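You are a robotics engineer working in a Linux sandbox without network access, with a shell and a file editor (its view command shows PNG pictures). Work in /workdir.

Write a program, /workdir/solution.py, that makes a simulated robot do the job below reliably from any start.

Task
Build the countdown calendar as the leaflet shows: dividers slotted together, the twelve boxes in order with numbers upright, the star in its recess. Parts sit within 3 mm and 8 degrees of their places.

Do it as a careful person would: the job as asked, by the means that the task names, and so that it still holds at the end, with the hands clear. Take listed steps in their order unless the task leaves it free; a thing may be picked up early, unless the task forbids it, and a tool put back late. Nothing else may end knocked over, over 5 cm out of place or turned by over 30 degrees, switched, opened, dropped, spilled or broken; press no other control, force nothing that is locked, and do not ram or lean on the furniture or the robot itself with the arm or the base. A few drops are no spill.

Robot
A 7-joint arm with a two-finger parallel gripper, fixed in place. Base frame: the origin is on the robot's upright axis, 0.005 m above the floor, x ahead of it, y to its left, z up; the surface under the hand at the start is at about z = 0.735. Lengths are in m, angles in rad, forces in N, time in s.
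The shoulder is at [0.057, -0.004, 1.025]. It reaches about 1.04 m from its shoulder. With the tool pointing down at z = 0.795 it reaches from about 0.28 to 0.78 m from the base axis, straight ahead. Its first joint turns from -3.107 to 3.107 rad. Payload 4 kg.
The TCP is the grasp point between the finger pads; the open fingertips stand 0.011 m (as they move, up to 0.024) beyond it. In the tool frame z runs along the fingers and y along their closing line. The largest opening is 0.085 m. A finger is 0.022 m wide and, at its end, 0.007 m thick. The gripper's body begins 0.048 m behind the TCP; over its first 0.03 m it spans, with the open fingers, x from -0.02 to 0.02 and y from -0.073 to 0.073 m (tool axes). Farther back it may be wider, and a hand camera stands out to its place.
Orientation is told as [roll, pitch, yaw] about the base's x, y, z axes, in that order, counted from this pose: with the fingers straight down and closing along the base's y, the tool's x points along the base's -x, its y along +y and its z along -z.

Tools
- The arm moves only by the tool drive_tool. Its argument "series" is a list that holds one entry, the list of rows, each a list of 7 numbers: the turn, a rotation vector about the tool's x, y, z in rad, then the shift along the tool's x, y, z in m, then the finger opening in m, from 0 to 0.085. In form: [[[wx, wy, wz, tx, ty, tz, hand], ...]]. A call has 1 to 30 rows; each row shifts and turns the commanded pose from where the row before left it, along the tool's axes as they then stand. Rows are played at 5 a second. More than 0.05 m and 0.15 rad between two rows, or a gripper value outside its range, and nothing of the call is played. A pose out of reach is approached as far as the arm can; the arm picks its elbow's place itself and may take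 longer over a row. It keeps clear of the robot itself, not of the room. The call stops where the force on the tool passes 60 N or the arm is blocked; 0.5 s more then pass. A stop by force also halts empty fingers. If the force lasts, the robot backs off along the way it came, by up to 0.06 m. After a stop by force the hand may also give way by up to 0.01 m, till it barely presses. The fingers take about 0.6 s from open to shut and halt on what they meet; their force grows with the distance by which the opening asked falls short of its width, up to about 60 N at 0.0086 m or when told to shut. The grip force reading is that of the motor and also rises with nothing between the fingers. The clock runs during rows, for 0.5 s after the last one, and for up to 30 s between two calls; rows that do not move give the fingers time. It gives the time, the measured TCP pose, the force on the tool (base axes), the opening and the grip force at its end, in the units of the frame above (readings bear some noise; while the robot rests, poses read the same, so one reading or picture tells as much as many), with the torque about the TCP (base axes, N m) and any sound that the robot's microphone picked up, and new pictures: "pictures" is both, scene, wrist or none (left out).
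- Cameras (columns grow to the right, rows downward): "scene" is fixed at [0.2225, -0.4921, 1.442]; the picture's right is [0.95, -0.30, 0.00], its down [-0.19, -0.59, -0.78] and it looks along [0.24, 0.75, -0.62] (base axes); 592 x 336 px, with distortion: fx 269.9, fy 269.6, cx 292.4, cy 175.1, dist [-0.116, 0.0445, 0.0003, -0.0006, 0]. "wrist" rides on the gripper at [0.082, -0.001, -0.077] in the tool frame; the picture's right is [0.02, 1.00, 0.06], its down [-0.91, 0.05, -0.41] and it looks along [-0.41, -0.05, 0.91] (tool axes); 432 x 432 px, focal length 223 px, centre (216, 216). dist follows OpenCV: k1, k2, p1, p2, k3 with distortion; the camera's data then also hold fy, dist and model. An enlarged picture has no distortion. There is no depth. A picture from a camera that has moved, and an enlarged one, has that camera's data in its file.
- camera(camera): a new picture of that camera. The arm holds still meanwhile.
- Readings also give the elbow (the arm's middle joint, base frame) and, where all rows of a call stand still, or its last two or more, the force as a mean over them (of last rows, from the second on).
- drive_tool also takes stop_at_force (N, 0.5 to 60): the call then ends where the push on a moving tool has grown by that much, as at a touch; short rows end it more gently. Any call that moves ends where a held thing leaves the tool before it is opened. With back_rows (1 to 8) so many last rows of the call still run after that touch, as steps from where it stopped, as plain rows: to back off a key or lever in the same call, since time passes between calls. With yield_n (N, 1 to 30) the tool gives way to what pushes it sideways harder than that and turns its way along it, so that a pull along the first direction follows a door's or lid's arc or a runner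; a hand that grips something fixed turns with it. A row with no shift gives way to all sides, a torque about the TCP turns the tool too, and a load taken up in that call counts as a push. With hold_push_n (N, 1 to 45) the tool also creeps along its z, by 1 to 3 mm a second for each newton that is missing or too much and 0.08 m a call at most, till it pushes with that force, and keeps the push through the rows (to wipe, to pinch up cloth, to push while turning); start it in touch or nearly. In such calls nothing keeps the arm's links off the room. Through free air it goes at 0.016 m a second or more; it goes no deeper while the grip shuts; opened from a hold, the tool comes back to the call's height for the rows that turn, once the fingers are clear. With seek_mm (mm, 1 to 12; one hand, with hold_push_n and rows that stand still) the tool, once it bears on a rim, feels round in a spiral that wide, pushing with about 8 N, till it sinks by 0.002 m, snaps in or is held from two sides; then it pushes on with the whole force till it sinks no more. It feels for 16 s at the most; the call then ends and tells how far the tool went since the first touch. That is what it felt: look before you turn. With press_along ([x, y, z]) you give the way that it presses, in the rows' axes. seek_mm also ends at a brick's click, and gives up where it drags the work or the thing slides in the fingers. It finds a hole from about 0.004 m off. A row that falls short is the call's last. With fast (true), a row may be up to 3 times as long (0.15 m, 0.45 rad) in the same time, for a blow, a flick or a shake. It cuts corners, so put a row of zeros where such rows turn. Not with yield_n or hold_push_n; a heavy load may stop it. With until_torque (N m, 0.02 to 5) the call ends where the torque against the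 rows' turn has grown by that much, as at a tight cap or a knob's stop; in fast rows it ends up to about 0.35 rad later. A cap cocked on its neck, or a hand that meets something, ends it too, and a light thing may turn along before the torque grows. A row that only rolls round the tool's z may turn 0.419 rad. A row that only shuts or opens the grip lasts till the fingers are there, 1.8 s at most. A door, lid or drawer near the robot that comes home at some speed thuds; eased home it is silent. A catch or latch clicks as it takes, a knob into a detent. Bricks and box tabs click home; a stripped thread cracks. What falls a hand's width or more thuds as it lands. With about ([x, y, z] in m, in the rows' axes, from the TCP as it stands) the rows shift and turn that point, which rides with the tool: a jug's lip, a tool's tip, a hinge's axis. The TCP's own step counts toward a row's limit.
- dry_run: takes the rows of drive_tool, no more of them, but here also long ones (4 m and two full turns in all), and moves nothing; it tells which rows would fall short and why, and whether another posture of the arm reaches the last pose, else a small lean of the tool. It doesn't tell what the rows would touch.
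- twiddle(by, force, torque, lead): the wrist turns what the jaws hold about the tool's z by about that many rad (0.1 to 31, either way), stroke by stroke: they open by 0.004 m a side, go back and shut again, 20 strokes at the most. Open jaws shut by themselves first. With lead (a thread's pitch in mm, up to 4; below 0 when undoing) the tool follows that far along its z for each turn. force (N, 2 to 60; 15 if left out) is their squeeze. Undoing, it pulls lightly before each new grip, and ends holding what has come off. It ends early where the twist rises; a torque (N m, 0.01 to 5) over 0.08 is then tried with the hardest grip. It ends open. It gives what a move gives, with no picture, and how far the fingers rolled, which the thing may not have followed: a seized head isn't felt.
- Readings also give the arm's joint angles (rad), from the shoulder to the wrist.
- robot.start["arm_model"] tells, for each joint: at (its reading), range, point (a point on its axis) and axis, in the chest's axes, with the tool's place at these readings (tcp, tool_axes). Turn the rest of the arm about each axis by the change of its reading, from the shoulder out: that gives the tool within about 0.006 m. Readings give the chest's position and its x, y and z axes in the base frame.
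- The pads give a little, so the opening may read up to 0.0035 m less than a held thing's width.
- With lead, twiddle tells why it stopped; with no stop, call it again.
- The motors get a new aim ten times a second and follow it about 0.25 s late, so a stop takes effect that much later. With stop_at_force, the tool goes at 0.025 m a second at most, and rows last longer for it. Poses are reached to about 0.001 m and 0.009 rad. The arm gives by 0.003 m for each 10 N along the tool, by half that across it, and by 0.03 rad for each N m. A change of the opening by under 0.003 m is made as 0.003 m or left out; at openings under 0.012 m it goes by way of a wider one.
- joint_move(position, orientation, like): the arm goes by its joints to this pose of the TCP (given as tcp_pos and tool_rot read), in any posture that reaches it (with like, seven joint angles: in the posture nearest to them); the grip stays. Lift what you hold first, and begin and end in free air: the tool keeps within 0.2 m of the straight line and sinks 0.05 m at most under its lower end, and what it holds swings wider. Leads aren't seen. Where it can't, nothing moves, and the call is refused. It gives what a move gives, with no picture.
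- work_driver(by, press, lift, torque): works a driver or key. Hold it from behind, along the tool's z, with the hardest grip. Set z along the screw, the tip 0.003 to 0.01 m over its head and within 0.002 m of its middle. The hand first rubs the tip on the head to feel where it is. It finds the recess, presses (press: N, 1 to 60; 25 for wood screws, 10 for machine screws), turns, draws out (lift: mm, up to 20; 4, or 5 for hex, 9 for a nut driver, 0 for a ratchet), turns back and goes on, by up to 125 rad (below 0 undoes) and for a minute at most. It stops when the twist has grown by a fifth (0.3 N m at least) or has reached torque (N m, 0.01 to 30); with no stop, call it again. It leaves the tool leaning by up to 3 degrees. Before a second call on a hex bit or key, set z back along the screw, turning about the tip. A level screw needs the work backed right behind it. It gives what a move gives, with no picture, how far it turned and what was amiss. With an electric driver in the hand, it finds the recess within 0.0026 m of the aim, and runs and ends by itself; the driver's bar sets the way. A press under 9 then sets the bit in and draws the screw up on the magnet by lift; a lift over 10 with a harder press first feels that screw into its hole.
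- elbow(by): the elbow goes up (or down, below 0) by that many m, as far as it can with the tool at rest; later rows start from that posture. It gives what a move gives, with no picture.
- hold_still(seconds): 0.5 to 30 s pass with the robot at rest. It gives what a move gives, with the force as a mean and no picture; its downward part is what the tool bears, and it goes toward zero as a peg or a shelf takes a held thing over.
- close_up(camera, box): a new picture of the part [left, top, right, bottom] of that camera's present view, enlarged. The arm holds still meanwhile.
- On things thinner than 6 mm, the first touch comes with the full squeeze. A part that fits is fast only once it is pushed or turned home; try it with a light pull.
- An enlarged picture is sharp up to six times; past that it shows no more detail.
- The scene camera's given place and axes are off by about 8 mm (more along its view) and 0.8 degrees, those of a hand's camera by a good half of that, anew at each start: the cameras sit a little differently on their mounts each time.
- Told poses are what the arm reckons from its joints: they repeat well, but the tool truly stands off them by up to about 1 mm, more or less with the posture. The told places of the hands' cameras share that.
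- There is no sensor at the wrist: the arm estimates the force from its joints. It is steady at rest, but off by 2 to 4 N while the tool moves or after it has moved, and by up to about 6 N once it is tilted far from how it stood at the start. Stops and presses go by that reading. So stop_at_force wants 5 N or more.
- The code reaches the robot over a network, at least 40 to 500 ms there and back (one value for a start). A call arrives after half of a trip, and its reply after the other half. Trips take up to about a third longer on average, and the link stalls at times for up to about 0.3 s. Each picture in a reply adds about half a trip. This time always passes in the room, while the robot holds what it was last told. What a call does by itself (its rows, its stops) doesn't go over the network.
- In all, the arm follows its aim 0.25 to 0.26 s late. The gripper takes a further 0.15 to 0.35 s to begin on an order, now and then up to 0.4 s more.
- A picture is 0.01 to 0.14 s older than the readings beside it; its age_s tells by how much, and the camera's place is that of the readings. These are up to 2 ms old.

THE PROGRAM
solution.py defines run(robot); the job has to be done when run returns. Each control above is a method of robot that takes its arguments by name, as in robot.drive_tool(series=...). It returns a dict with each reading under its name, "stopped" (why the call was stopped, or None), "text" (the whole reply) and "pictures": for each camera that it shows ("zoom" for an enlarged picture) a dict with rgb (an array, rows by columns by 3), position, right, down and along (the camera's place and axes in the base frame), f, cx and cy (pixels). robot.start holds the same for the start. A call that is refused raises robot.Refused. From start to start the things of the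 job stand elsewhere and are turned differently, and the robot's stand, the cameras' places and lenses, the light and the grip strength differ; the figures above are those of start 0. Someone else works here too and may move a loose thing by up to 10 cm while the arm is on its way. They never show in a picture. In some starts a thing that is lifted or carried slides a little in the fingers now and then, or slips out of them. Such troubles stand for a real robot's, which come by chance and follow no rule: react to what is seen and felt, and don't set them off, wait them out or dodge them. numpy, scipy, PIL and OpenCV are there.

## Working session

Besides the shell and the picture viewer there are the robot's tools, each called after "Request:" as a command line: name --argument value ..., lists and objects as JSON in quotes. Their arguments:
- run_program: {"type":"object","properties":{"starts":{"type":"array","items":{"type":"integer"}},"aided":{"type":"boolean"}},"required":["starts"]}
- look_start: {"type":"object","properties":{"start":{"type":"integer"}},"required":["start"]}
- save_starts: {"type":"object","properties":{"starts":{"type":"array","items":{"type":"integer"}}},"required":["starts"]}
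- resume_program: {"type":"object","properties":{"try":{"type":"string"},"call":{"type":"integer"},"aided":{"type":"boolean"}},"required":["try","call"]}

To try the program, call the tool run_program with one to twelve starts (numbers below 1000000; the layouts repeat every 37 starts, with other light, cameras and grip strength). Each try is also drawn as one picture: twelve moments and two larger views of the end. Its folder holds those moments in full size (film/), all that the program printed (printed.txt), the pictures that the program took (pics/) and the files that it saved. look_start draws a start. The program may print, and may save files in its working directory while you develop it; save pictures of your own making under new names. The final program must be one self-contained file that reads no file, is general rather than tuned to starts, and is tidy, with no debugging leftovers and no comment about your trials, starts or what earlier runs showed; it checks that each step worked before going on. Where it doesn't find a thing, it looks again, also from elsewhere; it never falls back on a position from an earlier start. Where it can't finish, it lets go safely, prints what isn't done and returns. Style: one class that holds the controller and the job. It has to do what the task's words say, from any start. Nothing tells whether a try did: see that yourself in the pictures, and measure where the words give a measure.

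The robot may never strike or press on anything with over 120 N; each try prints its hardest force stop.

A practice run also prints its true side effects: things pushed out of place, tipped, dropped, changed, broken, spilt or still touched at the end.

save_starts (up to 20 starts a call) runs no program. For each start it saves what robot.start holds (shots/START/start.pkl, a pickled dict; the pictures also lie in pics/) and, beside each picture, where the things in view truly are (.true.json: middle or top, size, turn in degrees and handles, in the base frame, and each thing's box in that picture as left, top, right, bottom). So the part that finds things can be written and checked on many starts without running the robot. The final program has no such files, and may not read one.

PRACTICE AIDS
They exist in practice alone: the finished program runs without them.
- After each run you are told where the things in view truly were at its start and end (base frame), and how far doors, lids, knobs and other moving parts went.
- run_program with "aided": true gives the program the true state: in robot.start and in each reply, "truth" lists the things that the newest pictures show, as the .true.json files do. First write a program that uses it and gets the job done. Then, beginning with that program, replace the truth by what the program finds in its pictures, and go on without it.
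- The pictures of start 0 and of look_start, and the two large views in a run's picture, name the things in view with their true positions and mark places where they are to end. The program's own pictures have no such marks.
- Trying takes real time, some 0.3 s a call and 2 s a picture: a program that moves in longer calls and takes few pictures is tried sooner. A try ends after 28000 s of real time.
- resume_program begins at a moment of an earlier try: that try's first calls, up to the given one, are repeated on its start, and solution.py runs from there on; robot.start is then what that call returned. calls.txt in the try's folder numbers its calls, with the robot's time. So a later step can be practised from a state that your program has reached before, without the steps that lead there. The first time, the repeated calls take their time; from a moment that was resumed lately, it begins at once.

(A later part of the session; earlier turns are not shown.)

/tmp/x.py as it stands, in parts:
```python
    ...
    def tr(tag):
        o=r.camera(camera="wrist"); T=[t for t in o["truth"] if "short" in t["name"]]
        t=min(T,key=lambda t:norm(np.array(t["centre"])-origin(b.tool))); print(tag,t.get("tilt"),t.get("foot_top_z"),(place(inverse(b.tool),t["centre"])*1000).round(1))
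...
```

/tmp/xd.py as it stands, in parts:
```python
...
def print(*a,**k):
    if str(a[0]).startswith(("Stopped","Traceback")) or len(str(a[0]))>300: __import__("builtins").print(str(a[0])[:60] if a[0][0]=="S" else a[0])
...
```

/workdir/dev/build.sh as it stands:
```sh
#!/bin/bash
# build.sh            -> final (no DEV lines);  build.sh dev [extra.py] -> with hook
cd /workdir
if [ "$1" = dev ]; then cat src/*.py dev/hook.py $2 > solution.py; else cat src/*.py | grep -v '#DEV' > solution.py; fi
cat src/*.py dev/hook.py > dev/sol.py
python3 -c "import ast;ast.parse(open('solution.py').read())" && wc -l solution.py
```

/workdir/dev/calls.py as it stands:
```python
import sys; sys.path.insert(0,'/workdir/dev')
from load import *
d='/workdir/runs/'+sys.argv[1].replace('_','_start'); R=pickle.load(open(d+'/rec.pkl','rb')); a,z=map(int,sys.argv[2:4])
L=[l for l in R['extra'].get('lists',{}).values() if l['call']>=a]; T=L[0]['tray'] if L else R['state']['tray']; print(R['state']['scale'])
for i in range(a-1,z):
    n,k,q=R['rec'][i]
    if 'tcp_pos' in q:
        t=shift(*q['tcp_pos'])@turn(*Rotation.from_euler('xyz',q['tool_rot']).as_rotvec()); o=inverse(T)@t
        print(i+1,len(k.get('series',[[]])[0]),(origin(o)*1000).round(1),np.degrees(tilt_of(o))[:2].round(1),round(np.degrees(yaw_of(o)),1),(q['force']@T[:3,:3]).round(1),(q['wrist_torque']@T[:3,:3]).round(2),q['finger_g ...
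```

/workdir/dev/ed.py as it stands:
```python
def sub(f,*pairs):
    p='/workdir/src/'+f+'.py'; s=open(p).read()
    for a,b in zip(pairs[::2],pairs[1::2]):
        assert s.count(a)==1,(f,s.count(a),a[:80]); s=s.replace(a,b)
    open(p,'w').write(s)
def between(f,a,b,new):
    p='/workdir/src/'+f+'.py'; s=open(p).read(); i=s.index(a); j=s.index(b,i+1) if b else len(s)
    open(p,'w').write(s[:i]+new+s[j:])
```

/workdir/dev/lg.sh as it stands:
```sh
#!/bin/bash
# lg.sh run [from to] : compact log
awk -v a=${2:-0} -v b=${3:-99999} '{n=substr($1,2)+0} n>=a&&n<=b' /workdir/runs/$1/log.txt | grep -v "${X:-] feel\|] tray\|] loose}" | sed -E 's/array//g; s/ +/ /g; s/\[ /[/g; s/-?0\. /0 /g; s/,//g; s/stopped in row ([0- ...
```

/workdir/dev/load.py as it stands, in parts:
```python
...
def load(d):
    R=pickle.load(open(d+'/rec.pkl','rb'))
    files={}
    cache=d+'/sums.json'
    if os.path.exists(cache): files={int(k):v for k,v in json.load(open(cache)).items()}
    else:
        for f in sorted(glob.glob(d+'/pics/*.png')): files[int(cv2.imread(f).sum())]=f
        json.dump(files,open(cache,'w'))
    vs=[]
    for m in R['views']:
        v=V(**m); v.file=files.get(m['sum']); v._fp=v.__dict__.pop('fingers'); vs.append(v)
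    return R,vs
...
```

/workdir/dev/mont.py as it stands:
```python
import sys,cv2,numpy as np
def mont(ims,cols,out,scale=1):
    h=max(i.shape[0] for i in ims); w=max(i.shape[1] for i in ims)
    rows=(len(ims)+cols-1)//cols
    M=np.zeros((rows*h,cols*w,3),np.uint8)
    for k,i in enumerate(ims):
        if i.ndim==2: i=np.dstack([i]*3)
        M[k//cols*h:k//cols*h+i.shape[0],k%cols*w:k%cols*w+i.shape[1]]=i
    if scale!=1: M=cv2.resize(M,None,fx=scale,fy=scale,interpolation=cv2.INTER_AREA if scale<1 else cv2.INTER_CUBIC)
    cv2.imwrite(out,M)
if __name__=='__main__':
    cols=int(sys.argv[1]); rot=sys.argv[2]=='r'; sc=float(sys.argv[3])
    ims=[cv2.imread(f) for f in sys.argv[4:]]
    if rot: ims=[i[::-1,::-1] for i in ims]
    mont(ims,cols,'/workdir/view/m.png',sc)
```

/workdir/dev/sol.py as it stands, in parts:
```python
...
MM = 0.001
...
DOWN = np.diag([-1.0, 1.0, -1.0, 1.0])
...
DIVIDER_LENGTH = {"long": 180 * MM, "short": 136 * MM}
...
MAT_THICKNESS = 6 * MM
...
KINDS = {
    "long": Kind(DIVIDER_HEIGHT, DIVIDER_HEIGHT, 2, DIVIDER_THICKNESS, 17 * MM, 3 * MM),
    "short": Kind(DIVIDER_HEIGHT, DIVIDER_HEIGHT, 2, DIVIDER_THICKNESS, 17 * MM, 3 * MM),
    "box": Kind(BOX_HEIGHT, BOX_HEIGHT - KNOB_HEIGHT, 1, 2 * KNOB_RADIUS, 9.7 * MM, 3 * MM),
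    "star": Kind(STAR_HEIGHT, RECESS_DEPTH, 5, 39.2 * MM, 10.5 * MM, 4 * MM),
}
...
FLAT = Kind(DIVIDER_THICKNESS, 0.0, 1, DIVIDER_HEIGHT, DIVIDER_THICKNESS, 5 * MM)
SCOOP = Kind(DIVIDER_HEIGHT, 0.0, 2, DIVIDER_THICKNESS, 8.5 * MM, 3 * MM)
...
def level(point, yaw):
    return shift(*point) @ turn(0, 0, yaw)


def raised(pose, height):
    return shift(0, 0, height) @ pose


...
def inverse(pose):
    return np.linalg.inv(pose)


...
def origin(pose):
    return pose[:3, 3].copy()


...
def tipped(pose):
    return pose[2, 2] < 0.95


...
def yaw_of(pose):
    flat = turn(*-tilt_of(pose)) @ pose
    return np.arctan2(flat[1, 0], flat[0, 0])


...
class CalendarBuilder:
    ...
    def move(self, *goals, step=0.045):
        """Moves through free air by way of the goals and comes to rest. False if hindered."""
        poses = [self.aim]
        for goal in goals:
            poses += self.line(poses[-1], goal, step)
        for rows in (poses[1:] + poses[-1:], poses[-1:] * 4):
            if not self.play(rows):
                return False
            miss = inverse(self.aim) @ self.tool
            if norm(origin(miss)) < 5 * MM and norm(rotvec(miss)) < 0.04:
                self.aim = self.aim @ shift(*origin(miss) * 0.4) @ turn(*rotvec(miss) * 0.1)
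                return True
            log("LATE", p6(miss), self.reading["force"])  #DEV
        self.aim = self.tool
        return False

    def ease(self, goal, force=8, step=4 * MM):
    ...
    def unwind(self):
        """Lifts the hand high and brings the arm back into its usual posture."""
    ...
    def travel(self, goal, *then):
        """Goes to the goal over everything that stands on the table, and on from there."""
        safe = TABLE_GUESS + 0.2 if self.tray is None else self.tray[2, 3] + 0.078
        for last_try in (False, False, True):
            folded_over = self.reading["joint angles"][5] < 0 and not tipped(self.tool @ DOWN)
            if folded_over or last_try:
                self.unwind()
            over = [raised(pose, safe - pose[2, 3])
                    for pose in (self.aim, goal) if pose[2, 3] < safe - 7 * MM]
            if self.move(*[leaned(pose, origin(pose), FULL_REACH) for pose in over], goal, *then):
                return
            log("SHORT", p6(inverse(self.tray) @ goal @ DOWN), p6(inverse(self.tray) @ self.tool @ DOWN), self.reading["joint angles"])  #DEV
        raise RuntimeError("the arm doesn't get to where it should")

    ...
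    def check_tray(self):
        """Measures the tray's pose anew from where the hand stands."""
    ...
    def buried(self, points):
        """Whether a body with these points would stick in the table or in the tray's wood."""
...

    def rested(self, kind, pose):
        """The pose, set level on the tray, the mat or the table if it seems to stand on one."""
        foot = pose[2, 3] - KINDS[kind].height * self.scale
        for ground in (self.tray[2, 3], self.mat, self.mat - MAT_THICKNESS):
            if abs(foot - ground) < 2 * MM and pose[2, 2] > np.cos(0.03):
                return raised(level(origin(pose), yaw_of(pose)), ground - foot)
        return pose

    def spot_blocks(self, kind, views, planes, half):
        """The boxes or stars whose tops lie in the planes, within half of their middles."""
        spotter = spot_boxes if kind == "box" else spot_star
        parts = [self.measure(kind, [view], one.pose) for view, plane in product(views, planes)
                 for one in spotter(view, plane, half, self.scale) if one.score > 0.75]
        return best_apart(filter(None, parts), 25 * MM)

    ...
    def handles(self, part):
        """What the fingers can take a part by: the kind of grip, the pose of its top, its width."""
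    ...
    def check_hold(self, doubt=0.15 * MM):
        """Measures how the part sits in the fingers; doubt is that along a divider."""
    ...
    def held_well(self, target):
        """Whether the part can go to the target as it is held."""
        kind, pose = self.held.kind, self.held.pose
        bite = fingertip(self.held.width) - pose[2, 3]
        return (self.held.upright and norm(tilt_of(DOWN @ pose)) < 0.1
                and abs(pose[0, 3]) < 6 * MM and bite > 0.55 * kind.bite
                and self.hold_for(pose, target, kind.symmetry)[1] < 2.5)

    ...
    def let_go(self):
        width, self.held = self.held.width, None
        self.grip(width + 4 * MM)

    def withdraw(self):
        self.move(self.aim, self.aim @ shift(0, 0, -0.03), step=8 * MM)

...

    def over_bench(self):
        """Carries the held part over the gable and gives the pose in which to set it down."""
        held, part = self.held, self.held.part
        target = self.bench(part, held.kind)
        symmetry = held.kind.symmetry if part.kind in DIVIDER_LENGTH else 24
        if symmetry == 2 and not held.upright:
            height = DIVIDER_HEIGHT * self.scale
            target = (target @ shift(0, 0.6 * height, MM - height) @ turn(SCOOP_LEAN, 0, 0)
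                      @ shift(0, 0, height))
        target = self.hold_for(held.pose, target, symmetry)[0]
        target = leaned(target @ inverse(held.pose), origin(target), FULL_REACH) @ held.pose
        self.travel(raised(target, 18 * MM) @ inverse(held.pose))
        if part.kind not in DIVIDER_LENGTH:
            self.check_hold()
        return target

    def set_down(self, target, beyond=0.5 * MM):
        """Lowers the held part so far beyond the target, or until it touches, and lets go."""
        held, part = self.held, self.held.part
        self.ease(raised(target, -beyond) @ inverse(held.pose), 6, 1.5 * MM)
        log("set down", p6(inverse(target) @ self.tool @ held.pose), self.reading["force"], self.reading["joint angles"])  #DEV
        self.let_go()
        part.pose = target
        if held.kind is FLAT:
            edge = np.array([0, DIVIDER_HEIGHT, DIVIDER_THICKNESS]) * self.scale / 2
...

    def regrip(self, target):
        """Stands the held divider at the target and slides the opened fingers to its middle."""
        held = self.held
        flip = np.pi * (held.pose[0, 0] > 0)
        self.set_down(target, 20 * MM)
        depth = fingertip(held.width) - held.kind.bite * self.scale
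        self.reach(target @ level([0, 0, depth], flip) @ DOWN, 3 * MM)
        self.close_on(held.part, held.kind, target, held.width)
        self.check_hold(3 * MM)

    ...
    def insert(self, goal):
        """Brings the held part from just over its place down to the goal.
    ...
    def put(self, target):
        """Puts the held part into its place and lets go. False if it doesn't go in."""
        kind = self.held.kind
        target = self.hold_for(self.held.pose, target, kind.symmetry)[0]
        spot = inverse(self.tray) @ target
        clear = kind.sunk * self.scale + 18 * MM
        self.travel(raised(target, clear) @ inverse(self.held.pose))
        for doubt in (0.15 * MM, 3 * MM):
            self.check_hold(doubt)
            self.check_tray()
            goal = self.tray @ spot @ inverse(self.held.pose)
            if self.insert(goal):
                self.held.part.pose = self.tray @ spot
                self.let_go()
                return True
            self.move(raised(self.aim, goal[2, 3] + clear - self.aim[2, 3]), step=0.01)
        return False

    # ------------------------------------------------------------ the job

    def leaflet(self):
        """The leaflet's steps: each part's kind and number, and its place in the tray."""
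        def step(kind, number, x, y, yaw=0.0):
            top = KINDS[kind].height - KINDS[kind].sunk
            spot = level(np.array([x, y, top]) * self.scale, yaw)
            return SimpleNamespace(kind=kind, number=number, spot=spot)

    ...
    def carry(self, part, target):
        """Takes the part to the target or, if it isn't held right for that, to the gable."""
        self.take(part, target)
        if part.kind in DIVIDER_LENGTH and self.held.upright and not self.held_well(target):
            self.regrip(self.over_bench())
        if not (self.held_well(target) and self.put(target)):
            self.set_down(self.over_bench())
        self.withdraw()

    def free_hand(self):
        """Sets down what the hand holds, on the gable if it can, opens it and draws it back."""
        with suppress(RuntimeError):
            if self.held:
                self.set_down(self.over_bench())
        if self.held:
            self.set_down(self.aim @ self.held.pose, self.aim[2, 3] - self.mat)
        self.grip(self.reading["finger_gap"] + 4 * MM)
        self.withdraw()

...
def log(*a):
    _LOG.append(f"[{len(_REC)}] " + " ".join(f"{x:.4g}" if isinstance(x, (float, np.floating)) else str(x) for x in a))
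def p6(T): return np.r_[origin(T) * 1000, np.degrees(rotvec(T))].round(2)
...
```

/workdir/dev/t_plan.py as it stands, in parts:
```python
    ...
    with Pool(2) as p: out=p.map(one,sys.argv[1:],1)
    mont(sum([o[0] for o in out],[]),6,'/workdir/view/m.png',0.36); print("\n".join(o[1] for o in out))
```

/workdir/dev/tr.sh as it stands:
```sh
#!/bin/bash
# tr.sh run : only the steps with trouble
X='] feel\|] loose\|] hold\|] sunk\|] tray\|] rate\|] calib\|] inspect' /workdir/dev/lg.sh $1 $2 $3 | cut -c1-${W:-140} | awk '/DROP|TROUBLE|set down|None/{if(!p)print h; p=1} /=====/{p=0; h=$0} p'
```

```bash
cd /workdir && cat > /tmp/e.py <<'EOF'
import sys; sys.path.insert(0,'/workdir/dev')
from ed import *
sub('e_control','''self.reading["force"])  #DEV
        self.aim = self.tool
        return False
''','''self.reading["force"])  #DEV
        return False
''','''            folded_over = self.reading["joint angles"][5] < 0 and not tipped(self.tool @ DOWN)
            if folded_over or last_try:
''','''            bent_back = min(self.reading["joint angles"][1::2]) < 0
            if last_try or bent_back and not tipped(self.tool @ DOWN):
''','log("SHORT", p6(inverse(self.tray) @ goal @ DOWN), p6(inverse(self.tray) @ self.tool @ DOWN),','log("SHORT", p6(goal @ DOWN), p6(self.tool @ DOWN),')
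between('f_find','    def rested(self, kind, pose):','    def spot_blocks','''    def rested(self, kind, pose):
        """The pose, set level on the tray, the mat or the table if it seems to stand on one.

        A holder hides a divider's foot, so a slight lean of it to one side isn't believed.
        """
        foot = pose[2, 3] - KINDS[kind].height * self.scale
        plumb = (abs(pose[2, :2]) < [0.03, 0.2 if kind in DIVIDER_LENGTH else 0.03]).all()
        for ground in (self.tray[2, 3], self.mat, self.mat - MAT_THICKNESS):
            if plumb and abs(foot - ground) < 2 * MM:
                return raised(level(origin(pose), yaw_of(pose)), ground - foot)
        return pose

''')
sub('g_job','''    def over_bench(self):
        """Carries the held part over the gable and gives the pose in which to set it down."""
''','''    def over_bench(self, to_stay=True):
        """Carries the held part over the gable and gives the pose in which to set it down.

        A divider that is to stay there is laid over, lest it topple into the cells.
        """
''','if symmetry == 2 and not held.upright:','if symmetry == 2 and to_stay:',
'''    def regrip(self, target):
        """Stands the held divider at the target and slides the opened fingers to its middle."""
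        held = self.held
''','''    def regrip(self):
        """Stands the held divider on the gable and slides the opened fingers to its middle."""
        held, target = self.held, self.over_bench(to_stay=False)
''')
between('g_job','        for doubt in (0.15 * MM, 3 * MM):','    # ------------------------------------------------------------ the job',
'''        self.check_hold()
        self.check_tray()
        goal = self.tray @ spot @ inverse(self.held.pose)
        if not self.insert(goal):
            self.move(raised(self.aim, goal[2, 3] + clear - self.aim[2, 3]), step=0.01)
            return False
        self.held.part.pose = self.tray @ spot
        self.let_go()
        return True

''')
between('g_job','        if part.kind in DIVIDER_LENGTH and self.held.upright and not','    def free_hand',
'''        on_edge = part.kind in DIVIDER_LENGTH and self.held.upright
        for failures in range(3):
            if on_edge and (failures or not self.held_well(target)):
                self.regrip()
            if self.held_well(target) and self.put(target):
                break
        else:
            self.set_down(self.over_bench())
        self.withdraw()

''')
EOF
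python3 /tmp/e.py; dev/build.sh dev; cat > dev/ev.py <<'EOF'
# ev.py rundirs : one compact line of events per troubled step
import sys,re
def nums(s): return [float(x) for x in re.findall(r'-?\d+\.?\d*(?:e-?\d+)?',s)]
for d in sys.argv[1:]:
    out=[];cur=None;end=''
    for l in open(d+'/log.txt'):
        m=re.match(r'\[(\d+)\] (\S+) ?(.*)',l)
        if not m: continue
        c,k,r=m.groups(); v=nums(r)
        if k=='=====': cur=[f"{r}@{c}:"]; out.append(cur)
        elif k in('UNWOUND','Traceback') and cur is None: end+=k
        elif cur is None: continue
        elif k=='DROP': cur.append('DROP')
        elif k=='TROUBLE': cur.append('!'+[w for w in('slipped','missed','way','get','stuck','') if w in r][0]+c)
        elif k=='look' and 'None' in r: cur.append('none'+c)
        elif k=='look' and v[1]<0.8: cur.append(f'L{c}:{v[1]}')
        elif k=='fallen': cur.append(f"f{v[0]:.1f}")
        elif k=='pinched': cur.append(f"P{v[2]:.0f}N")
        elif k=='ground': cur.append('scoop'+c if 'True' in r else 'flat'+c)
        elif k=='gripped': cur.append(f"G{v[1]:.0f}")
        elif k=='set': cur.append(f"set{v[2]:.1f}")
        elif k=='sunk': cur.append(f"in{v[2]:.0f}")
        elif k=='tray' and max(abs(v[2]),abs(v[3]))>1.4: cur.append(f"tray{max(abs(v[2]),abs(v[3])):.0f}")
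        elif k=='hold' and v[0]<0.5: cur.append(f"hold{c}:{v[0]:.1f}")
        elif k in('SHORT','KEY','LATE','UNWOUND','Traceback'): cur.append(k+c+(':'+r[:14] if k=='KEY' else ''))
    print(d.split('/')[-1],len(out),'steps',end)
    for s in out:
        if len(s)>3: print('  ',' '.join(s))
EOF
python3 dev/ev.py runs/034_start15[0178]; dev/tr.sh 034_start157 160 175; dev/tr.sh 034_start158 176 190;  dev/lg.sh 034_start157 160 168 | cut -c1-130;  dev/lg.sh 034_start158 176 182| cut -c1-130
```

```text
1715 solution.py
034_start150 18 steps 
   long 0@39: G50 !slipped48 f0.6 flat64 P-1N G44 !missed69 L77:0.79 flat80 G25 set-0.3 flat97 G26 set-0.3 scoop113 P14N G49 hold120:0.4 in0
   short 0@194: G49 !slipped203 f0.8 flat220 P4N G49 set-20.7 G49 in-0
   box 9@374: G10 in27 in0
034_start151 18 steps 
   long 0@60: G81 set0.2 G82 in0
   short 0@93: G81 !slipped102 f0.7 G81 hold126:0.4 tray2 in12
   short 0@172: scoop180 P5N G81 set-2.3 G81 in0
   box 4@252: G16 in26 in-0
   box 9@335: G15 in27 in1
   star 0@401: G29 set-0.0 G28 in3 in0
034_start157 19 steps 
   long 0@59: G59 in27 in0
   box 2@163: G0 !missed168 none172 G13 in0
   star 0@354: G24 set-0.5 G25 in-0
034_start158 19 steps 
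   box 3@177: G0 !missed182 none186 G15 in0
   box 7@256: G18 !slipped263 G17 in0
[163] ===== box 2
[168] TROUBLE the fingers missed it [-146.82 -46.51 22.4 0 0 -60.24]
[170] grasp 2.222 1.261 [0 0 14.53 0 0 -45. ] 0.02898 0
[172] look box None
[177] ===== box 3
[182] TROUBLE the fingers missed it [156.82 -33.37 22.68 0.06 0.19 -126.5 ]
[184] grasp 2.292 -1.661 [0 0 14.79 0 0 -90 ] 0.02844 0
[186] look box None
[161] grasp 0.003208 0.1267 [0 0 14.53 0 0 -75. ] 0.02898 0
[163] look box (1 0.97 ([-0.8 0.8 0.6 -0.1 -0.1 0 ]) ([-64.  42.9 12.1 -0.1 -0.1 0 ]))
[163] ===== box 2
[163] grasp 0.01537 0.2117 [0 0 14.53 0 0 -105. ] 0.02898 0
[165] look box (2 0.98 ([0  0  0  0  0  0.1]) ([-146.5 -46.9 7.7 0  0  44.8]))
[165] grasp 0.01547 0.2143 [0 0 14.53 0 0 -105. ] 0.02898 0
[168] gripped -3.079 0 [-0.9 -1.4 0.0] [0.08 0.47 14.73 0 0 -105. ]
[168] TROUBLE the fingers missed it [-146.82 -46.51 22.4 0 0 -60.24]
[177] look box (2 0.99 ([0.4 0.6 0.2 0.2 0.2 -0.2]) ([-20.1 41.6 11.4 0.2 0.2 -0.2]))
[177] ===== box 3
[177] grasp 0.1071 -0.613 [0 0 14.79 0 0 -30 ] 0.02844 0
[179] look box (3 0.96 ([0.2 -0.1 0  0  0  0 ]) ([156.8 -33.1 7.5 0  0  -96.7]))
[179] grasp 0.1072 -0.6139 [0 0 14.79 0 0 -30 ] 0.02844 0
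[182] gripped -3.335 0.1 [1.0 0.7 -0.8] [0.25 0.01 15.21 -0.08 0.14 -29.81]
[182] TROUBLE the fingers missed it [156.82 -33.37 22.68 0.06 0.19 -126.5 ]
```

Request:
run_program --starts '[152,159,161,162,164,165]'

```text
start 152: the program ran to its end; ended at 593 s after 396 calls; force stops 0; side effects: none; picture: runs/038_start152/film.png
truly, at the start (base frame, m): long divider middle [0.288, 0.662, 0.754], turned 144.0 degrees; long divider middle [0.307, 0.709, 0.754], turned 141.0 degrees; short divider middle [0.614, 0.365, 0.754], turned -41.0 degrees; short divider middle [0.643, 0.398, 0.754], turned 139.0 degrees; short divider middle [0.671, 0.431, 0.754], turned 139.0 degrees; green countdown box middle [0.389, 0.35, 0.76], turned -94.0 degrees; white countdown box middle [0.16, 0.747, 0.759], turned 126.0 degrees; gold countdown box middle [0.177, 0.548, 0.76], turned -55.0 degrees; pink countdown box middle [0.532, 0.237, 0.76], turned 38.0 degrees; blue countdown box middle [0.484, 0.287, 0.76], turned -131.0 degrees; red countdown box middle [0.287, 0.593, 0.76], turned 142.0 degrees; teal countdown box middle [0.326, 0.399, 0.76], turned 118.0 degrees; cream countdown box middle [0.621, 0.154, 0.76], turned -28.0 degrees; yellow countdown box middle [0.146, 0.671, 0.76], turned 107.0 degrees; purple countdown box middle [0.219, 0.479, 0.76], turned -137.0 degrees; silver countdown box middle [0.526, 0.362, 0.76], turned 113.0 degrees
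truly, at the end (base frame, m): long divider middle [0.441, 0.499, 0.758], turned 139.0 degrees; long divider middle [0.413, 0.467, 0.758], turned 139.0 degrees; short divider middle [0.395, 0.511, 0.758], turned 49.0 degrees; short divider middle [0.459, 0.455, 0.758], turned -131.0 degrees; short divider middle [0.427, 0.483, 0.758], turned -131.0 degrees; green countdown box middle [0.407, 0.557, 0.763], turned -41.0 degrees; white countdown box middle [0.439, 0.529, 0.763], turned -41.0 degrees; gold countdown box middle [0.471, 0.5, 0.763], turned -41.0 degrees; pink countdown box middle [0.503, 0.473, 0.763], turned -41.0 degrees; blue countdown box middle [0.379, 0.525, 0.763], turned -41.0 degrees; red countdown box middle [0.41, 0.497, 0.763], turned -41.0 degrees; teal countdown box middle [0.442, 0.469, 0.763], turned -41.0 degrees; cream countdown box middle [0.475, 0.441, 0.763], turned -41.0 degrees; yellow countdown box middle [0.35, 0.493, 0.763], turned -41.0 degrees; purple countdown box middle [0.383, 0.465, 0.763], turned -42.0 degrees; silver countdown box middle [0.414, 0.437, 0.763], turned -41.0 degrees

start 159: the program ran to its end; ended at 676 s after 375 calls; force stops 0; side effects: none; picture: runs/038_start159/film.png
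truly, at the start (base frame, m): long divider middle [0.34, 0.503, 0.768], turned 122.0 degrees; long divider middle [0.372, 0.52, 0.768], turned 124.0 degrees; short divider middle [0.562, 0.102, 0.768], turned 122.0 degrees; short divider middle [0.6, 0.126, 0.768], turned 122.0 degrees; short divider middle [0.638, 0.149, 0.768], turned 122.0 degrees; green countdown box middle [0.219, 0.528, 0.774], turned -86.0 degrees; white countdown box middle [0.338, 0.16, 0.774], turned 61.0 degrees; gold countdown box middle [0.521, 0.092, 0.774], turned -47.0 degrees; pink countdown box middle [0.12, 0.495, 0.774], turned 7.0 degrees; blue countdown box middle [0.388, 0.074, 0.774], turned 68.0 degrees; red countdown box middle [0.321, 0.379, 0.774], turned 154.0 degrees; teal countdown box middle [0.296, 0.473, 0.774], turned -112.0 degrees; cream countdown box middle [0.472, -0.094, 0.774], turned -109.0 degrees; yellow countdown box middle [0.306, 0.208, 0.774], turned 57.0 degrees; purple countdown box middle [0.422, 0.014, 0.774], turned -170.0 degrees; silver countdown box middle [0.236, 0.33, 0.774], turned -64.0 degrees
truly, at the end (base frame, m): long divider middle [0.432, 0.285, 0.772], turned 122.0 degrees; long divider middle [0.396, 0.262, 0.772], turned 122.0 degrees; short divider middle [0.391, 0.311, 0.772], turned -148.0 degrees; short divider middle [0.437, 0.237, 0.772], turned -148.0 degrees; short divider middle [0.414, 0.274, 0.772], turned -148.0 degrees; green countdown box middle [0.417, 0.353, 0.778], turned -58.0 degrees; white countdown box middle [0.439, 0.315, 0.778], turned -58.0 degrees; gold countdown box middle [0.462, 0.279, 0.778], turned -58.0 degrees; pink countdown box middle [0.485, 0.241, 0.778], turned -58.0 degrees; blue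 countdown box middle [0.379, 0.329, 0.778], turned -58.0 degrees; red countdown box middle [0.402, 0.292, 0.778], turned -58.0 degrees; teal countdown box middle [0.425, 0.255, 0.778], turned -58.0 degrees; cream countdown box middle [0.449, 0.218, 0.778], turned -58.0 degrees; yellow countdown box middle [0.341, 0.307, 0.778], turned -58.0 degrees; purple countdown box middle [0.365, 0.27, 0.778], turned -58.0 degrees; silver countdown box middle [0.389, 0.232, 0.778], turned -58.0 degrees
283 box 9: the fingers missed it

start 161: the program ran to its end; ended at 571 s after 379 calls; force stops 0; side effects: none; picture: runs/038_start161/film.png
truly, at the start (base frame, m): long divider middle [0.349, 0.672, 0.763], turned 131.0 degrees; long divider middle [0.359, 0.701, 0.763], turned 129.0 degrees; short divider middle [0.589, 0.307, 0.763], turned 129.0 degrees; short divider middle [0.617, 0.318, 0.763], turned 130.0 degrees; short divider middle [0.66, 0.345, 0.763], turned 130.0 degrees; green countdown box middle [0.415, 0.303, 0.769], turned -112.0 degrees; white countdown box middle [0.215, 0.576, 0.769], turned -58.0 degrees; gold countdown box middle [0.279, 0.609, 0.769], turned -139.0 degrees; pink countdown box middle [0.554, 0.148, 0.769], turned 37.0 degrees; blue countdown box middle [0.308, 0.549, 0.769], turned 104.0 degrees; red countdown box middle [0.36, 0.356, 0.769], turned -70.0 degrees; teal countdown box middle [0.118, 0.558, 0.766], turned 136.0 degrees; cream countdown box middle [0.713, 0.353, 0.767], turned 142.0 degrees; yellow countdown box middle [0.495, 0.319, 0.769], turned 54.0 degrees; purple countdown box middle [0.278, 0.412, 0.769], turned 44.0 degrees; silver countdown box middle [0.249, 0.481, 0.769],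 turned 7.0 degrees
truly, at the end (base frame, m): long divider middle [0.441, 0.474, 0.767], turned 129.0 degrees; long divider middle [0.407, 0.447, 0.767], turned 129.0 degrees; short divider middle [0.396, 0.494, 0.767], turned -141.0 degrees; short divider middle [0.451, 0.426, 0.767], turned -141.0 degrees; short divider middle [0.424, 0.46, 0.767], turned -142.0 degrees; green countdown box middle [0.417, 0.538, 0.773], turned -52.0 degrees; white countdown box middle [0.444, 0.504, 0.773], turned -51.0 degrees; gold countdown box middle [0.471, 0.47, 0.773], turned -52.0 degrees; pink countdown box middle [0.498, 0.436, 0.773], turned -51.0 degrees; blue countdown box middle [0.384, 0.511, 0.773], turned -51.0 degrees; red countdown box middle [0.41, 0.477, 0.773], turned -51.0 degrees; teal countdown box middle [0.438, 0.443, 0.773], turned -51.0 degrees; cream countdown box middle [0.464, 0.41, 0.773], turned -52.0 degrees; yellow countdown box middle [0.35, 0.484, 0.773], turned -51.0 degrees; purple countdown box middle [0.376, 0.451, 0.773], turned -52.0 degrees; silver countdown box middle [0.403, 0.417, 0.773], turned -51.0 degrees

start 162: the program ran to its end; ended at 805 s after 455 calls; force stops 0; side effects: none; picture: runs/038_start162/film.png
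truly, at the start (base frame, m): long divider middle [0.402, 0.576, 0.761], turned 126.0 degrees; long divider middle [0.443, 0.606, 0.761], turned 126.0 degrees; short divider middle [0.617, 0.21, 0.761], turned 130.0 degrees; short divider middle [0.642, 0.249, 0.761], turned 122.0 degrees; short divider middle [0.683, 0.257, 0.761], turned 117.0 degrees; green countdown box middle [0.549, 0.037, 0.766], turned 114.0 degrees; white countdown box middle [0.318, 0.641, 0.766], turned -18.0 degrees; gold countdown box middle [0.446, 0.184, 0.766], turned -43.0 degrees; pink countdown box middle [0.334, 0.359, 0.766], turned -35.0 degrees; blue countdown box middle [0.269, 0.445, 0.766], turned 159.0 degrees; red countdown box middle [0.516, 0.227, 0.766], turned 133.0 degrees; teal countdown box middle [0.191, 0.537, 0.766], turned 136.0 degrees; cream countdown box middle [0.421, 0.241, 0.766], turned -171.0 degrees; yellow countdown box middle [0.395, 0.51, 0.766], turned 113.0 degrees; purple countdown box middle [0.768, 0.29, 0.761], turned -166.0 degrees; silver countdown box middle [0.299, 0.537, 0.766], turned 19.0 degrees
truly, at the end (base frame, m): long divider middle [0.501, 0.38, 0.764], turned 126.0 degrees; long divider middle [0.468, 0.356, 0.764], turned 126.0 degrees; short divider middle [0.46, 0.401, 0.764], turned -144.0 degrees; short divider middle [0.508, 0.335, 0.764], turned -144.0 degrees; short divider middle [0.484, 0.367, 0.764], turned -144.0 degrees; green countdown box middle [0.482, 0.441, 0.77], turned -54.0 degrees; white countdown box middle [0.506, 0.408, 0.77], turned -54.0 degrees; gold countdown box middle [0.529, 0.375, 0.77], turned -54.0 degrees; pink countdown box middle [0.553, 0.342, 0.77], turned -54.0 degrees; blue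 countdown box middle [0.449, 0.418, 0.77], turned -54.0 degrees; red countdown box middle [0.473, 0.385, 0.77], turned -54.0 degrees; teal countdown box middle [0.496, 0.351, 0.77], turned -55.0 degrees; cream countdown box middle [0.52, 0.319, 0.77], turned -55.0 degrees; yellow countdown box middle [0.416, 0.393, 0.77], turned -54.0 degrees; purple countdown box middle [0.439, 0.36, 0.77], turned -55.0 degrees; silver countdown box middle [0.463, 0.328, 0.77], turned -54.0 degrees
160 box 1: it slipped out of the fingers

start 164: the program ran to its end; ended at 610 s after 386 calls; force stops 0; side effects: none; picture: runs/038_start164/film.png
truly, at the start (base frame, m): long divider middle [0.2, 0.653, 0.755], turned 139.0 degrees; long divider middle [0.235, 0.694, 0.755], turned 139.0 degrees; short divider middle [0.527, 0.339, 0.755], turned 139.0 degrees; short divider middle [0.556, 0.373, 0.755], turned 139.0 degrees; short divider middle [0.585, 0.406, 0.755], turned 139.0 degrees; green countdown box middle [0.196, 0.516, 0.761], turned -81.0 degrees; white countdown box middle [0.185, 0.413, 0.761], turned -60.0 degrees; gold countdown box middle [0.244, 0.359, 0.761], turned 64.0 degrees; pink countdown box middle [0.512, 0.15, 0.761], turned 167.0 degrees; blue countdown box middle [0.034, 0.629, 0.761], turned 127.0 degrees; red countdown box middle [0.147, 0.606, 0.761], turned -174.0 degrees; teal countdown box middle [-0.009, 0.55, 0.761], turned 96.0 degrees; cream countdown box middle [0.337, 0.309, 0.761], turned -83.0 degrees; yellow countdown box middle [0.406, 0.22, 0.761], turned 57.0 degrees; purple countdown box middle [0.097, 0.544, 0.761], turned 154.0 degrees; silver countdown box middle [0.415, 0.279, 0.761], turned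 -19.0 degrees
truly, at the end (base frame, m): long divider middle [0.351, 0.472, 0.759], turned 139.0 degrees; long divider middle [0.323, 0.439, 0.759], turned 139.0 degrees; short divider middle [0.304, 0.484, 0.759], turned -131.0 degrees; short divider middle [0.369, 0.428, 0.759], turned -131.0 degrees; short divider middle [0.336, 0.456, 0.759], turned -131.0 degrees; green countdown box middle [0.316, 0.531, 0.765], turned -41.0 degrees; white countdown box middle [0.349, 0.503, 0.765], turned -40.0 degrees; gold countdown box middle [0.381, 0.474, 0.765], turned -41.0 degrees; pink countdown box middle [0.415, 0.447, 0.765], turned -41.0 degrees; blue countdown box middle [0.287, 0.498, 0.765], turned -40.0 degrees; red countdown box middle [0.32, 0.47, 0.765], turned -41.0 degrees; teal countdown box middle [0.353, 0.441, 0.765], turned -41.0 degrees; cream countdown box middle [0.386, 0.414, 0.765], turned -40.0 degrees; yellow countdown box middle [0.259, 0.465, 0.765], turned -41.0 degrees; purple countdown box middle [0.292, 0.437, 0.765], turned -41.0 degrees; silver countdown box middle [0.324, 0.409, 0.765], turned -41.0 degrees

start 165: the program ran to its end; ended at 566 s after 371 calls; force stops 0; side effects: none; picture: runs/038_start165/film.png
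truly, at the start (base frame, m): long divider middle [0.385, 0.619, 0.751], turned 123.0 degrees; long divider middle [0.41, 0.646, 0.751], turned 118.0 degrees; short divider middle [0.582, 0.243, 0.751], turned 117.0 degrees; short divider middle [0.619, 0.26, 0.751], turned 114.0 degrees; short divider middle [0.679, 0.305, 0.751], turned 122.0 degrees; green countdown box middle [0.548, 0.202, 0.757], turned 115.0 degrees; white countdown box middle [0.161, 0.563, 0.755], turned 44.0 degrees; gold countdown box middle [0.385, 0.284, 0.757], turned -67.0 degrees; pink countdown box middle [0.492, 0.255, 0.757], turned -136.0 degrees; blue countdown box middle [0.453, 0.147, 0.757], turned 89.0 degrees; red countdown box middle [0.286, 0.46, 0.757], turned -34.0 degrees; teal countdown box middle [0.245, 0.501, 0.757], turned -26.0 degrees; cream countdown box middle [0.33, 0.535, 0.757], turned 28.0 degrees; yellow countdown box middle [0.354, 0.356, 0.757], turned 74.0 degrees; purple countdown box middle [0.209, 0.651, 0.757], turned -104.0 degrees; silver countdown box middle [0.578, 0.057, 0.757], turned -93.0 degrees
truly, at the end (base frame, m): long divider middle [0.476, 0.411, 0.755], turned 123.0 degrees; long divider middle [0.441, 0.389, 0.755], turned 123.0 degrees; short divider middle [0.435, 0.436, 0.755], turned -147.0 degrees; short divider middle [0.481, 0.365, 0.755], turned 33.0 degrees; short divider middle [0.458, 0.4, 0.755], turned -147.0 degrees; green countdown box middle [0.459, 0.476, 0.761], turned -58.0 degrees; white countdown box middle [0.482, 0.441, 0.76], turned -57.0 degrees; gold countdown box middle [0.505, 0.406, 0.761], turned -57.0 degrees; pink countdown box middle [0.527, 0.37, 0.76], turned -57.0 degrees; blue countdown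 box middle [0.424, 0.453, 0.761], turned -57.0 degrees; red countdown box middle [0.446, 0.418, 0.761], turned -57.0 degrees; teal countdown box middle [0.47, 0.382, 0.761], turned -57.0 degrees; cream countdown box middle [0.492, 0.347, 0.761], turned -58.0 degrees; yellow countdown box middle [0.389, 0.431, 0.761], turned -58.0 degrees; purple countdown box middle [0.411, 0.396, 0.761], turned -58.0 degrees; silver countdown box middle [0.435, 0.36, 0.761], turned -57.0 degrees
```

```bash
cd /workdir && python3 dev/ev.py runs/038_*
```

```text
038_start152 18 steps 
   long 0@39: G20 hold49:0.4 in0
   long 0@62: G20 set0.1 G20 hold78:0.3 in27 in0
   short 0@133: G20 set0.3 G20 in0
   box 2@178: G7 set0.2 G7 in-0
   star 0@367: G19 set-0.3 G18 in-0
038_start159 18 steps UNWOUND
   long 0@43: G59 in28 in1
   long 0@67: G59 in28 in0
   box 1@148: G15 in27 in0
   box 9@278: G0 !missed283 none287 G13 in0
038_start161 18 steps 
   long 0@62: G60 set-0.3 G61 in1
   box 8@262: G11 set0.5 G12 in-0
   star 0@354: G26 in3 in1
038_start162 19 steps 
   box 1@153: G7 !slipped160 none170 f0.3 none176 none182 f0.4 none188 none194 f0.3 none196 none198 f0.3 none206 f0.3 none208 f0.3 none210 G8 in0
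   box 2@232: G8 in25 in0
   box 3@250: G10 in25 in0
   box 4@268: G7 in25 in0
   box 10@370: G8 set0.2 G8 in0
   star 0@429: G18 in3 in0
038_start164 19 steps 
   long 0@39: G58 in28 in1
   long 0@68: G58 in28 in0
   box 5@221: G11 tray1 in1
   box 9@287: G15 tray1 in0
   box 12@338: G13 set0.5 G12 in0
038_start165 18 steps 
   long 0@39: G87 in26 in0
   box 1@141: none143 G28 in0
   box 2@165: G30 in26 in-0
   star 0@347: G44 in4 in-1
```

```bash
cd /workdir && cat > dev/ends.py <<'EOF'
# ends.py rundirs : the last wide zoom picture of each run
import sys,glob,cv2,json,numpy as np
sys.path.insert(0,'/workdir/dev')
from load import mont
ims=[]
for d in sys.argv[1:]:
    fs=sorted(glob.glob(d+'/pics/*.png'),key=lambda f:int(f.split('/')[-1].split('_')[0]))[-6:]
    def wide(f):
        j=json.load(open(f[:-4]+'.json')); return j.get('f',j.get('fx'))
    f=[f for f in fs if wide(f)<800][-1:] or fs[-1:]
    im=cv2.imread(f[0]); cv2.putText(im,d.split('_')[-1],(4,24),0,0.8,(255,255,255),2); ims.append(im)
mont(ims,min(5,len(ims)) if len(ims)!=6 else 3,'/workdir/view/m.png',0.8)
EOF
python3 dev/ends.py runs/038_* runs/034_start15[0178]; dev/tr.sh 038_start162 153 232 | grep -v grasp
```

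```text
[153] ===== box 1
[160] TROUBLE it slipped out of the fingers [229.1 -102.89 76.7 0.25 -0.34 -152.08]
[170] look box None
[170] fallen 0.3491 [208.69 -38.76 3.36 -68.38 77.28 -57.77]
[176] look box None
[182] look box None
[182] fallen 0.3538 [211.55 -86.23 30.03 3.77 130.07 -122.75]
[188] look box None
[194] look box None
[194] fallen 0.3441 [248.77 -44.33 37.95 4.06 8.62 -178.93]
[196] look box None
[198] look box None
[204] fallen 0.3475 [195.34 -33.35 38.48 -6.01 -7.56 91.29]
[206] look box None
[206] fallen 0.3429 [120.04 24.2 36.52 9.4 -2.75 0.26]
[208] look box None
[208] fallen 0.335 [120.36 5.27 36.14 5.35 -2.78 1.17]
[210] look box None
[218] look box (1 0.94 ([1.  0.9 0  0  0  0.4]) ([313.8 -109.5 7.4 0  0  -166. ]))
[221] gripped -0.1562 8.2 [1.0 0.1 0.9] [-0.42 -0.45 15. -0.06 0.41 -14.89]
[232] look box (1 0.97 ([0.1 0.6 0.5 0.3 0  -0.1]) ([-61.  41.2 11.6 0.3 0  -0.1]))
```

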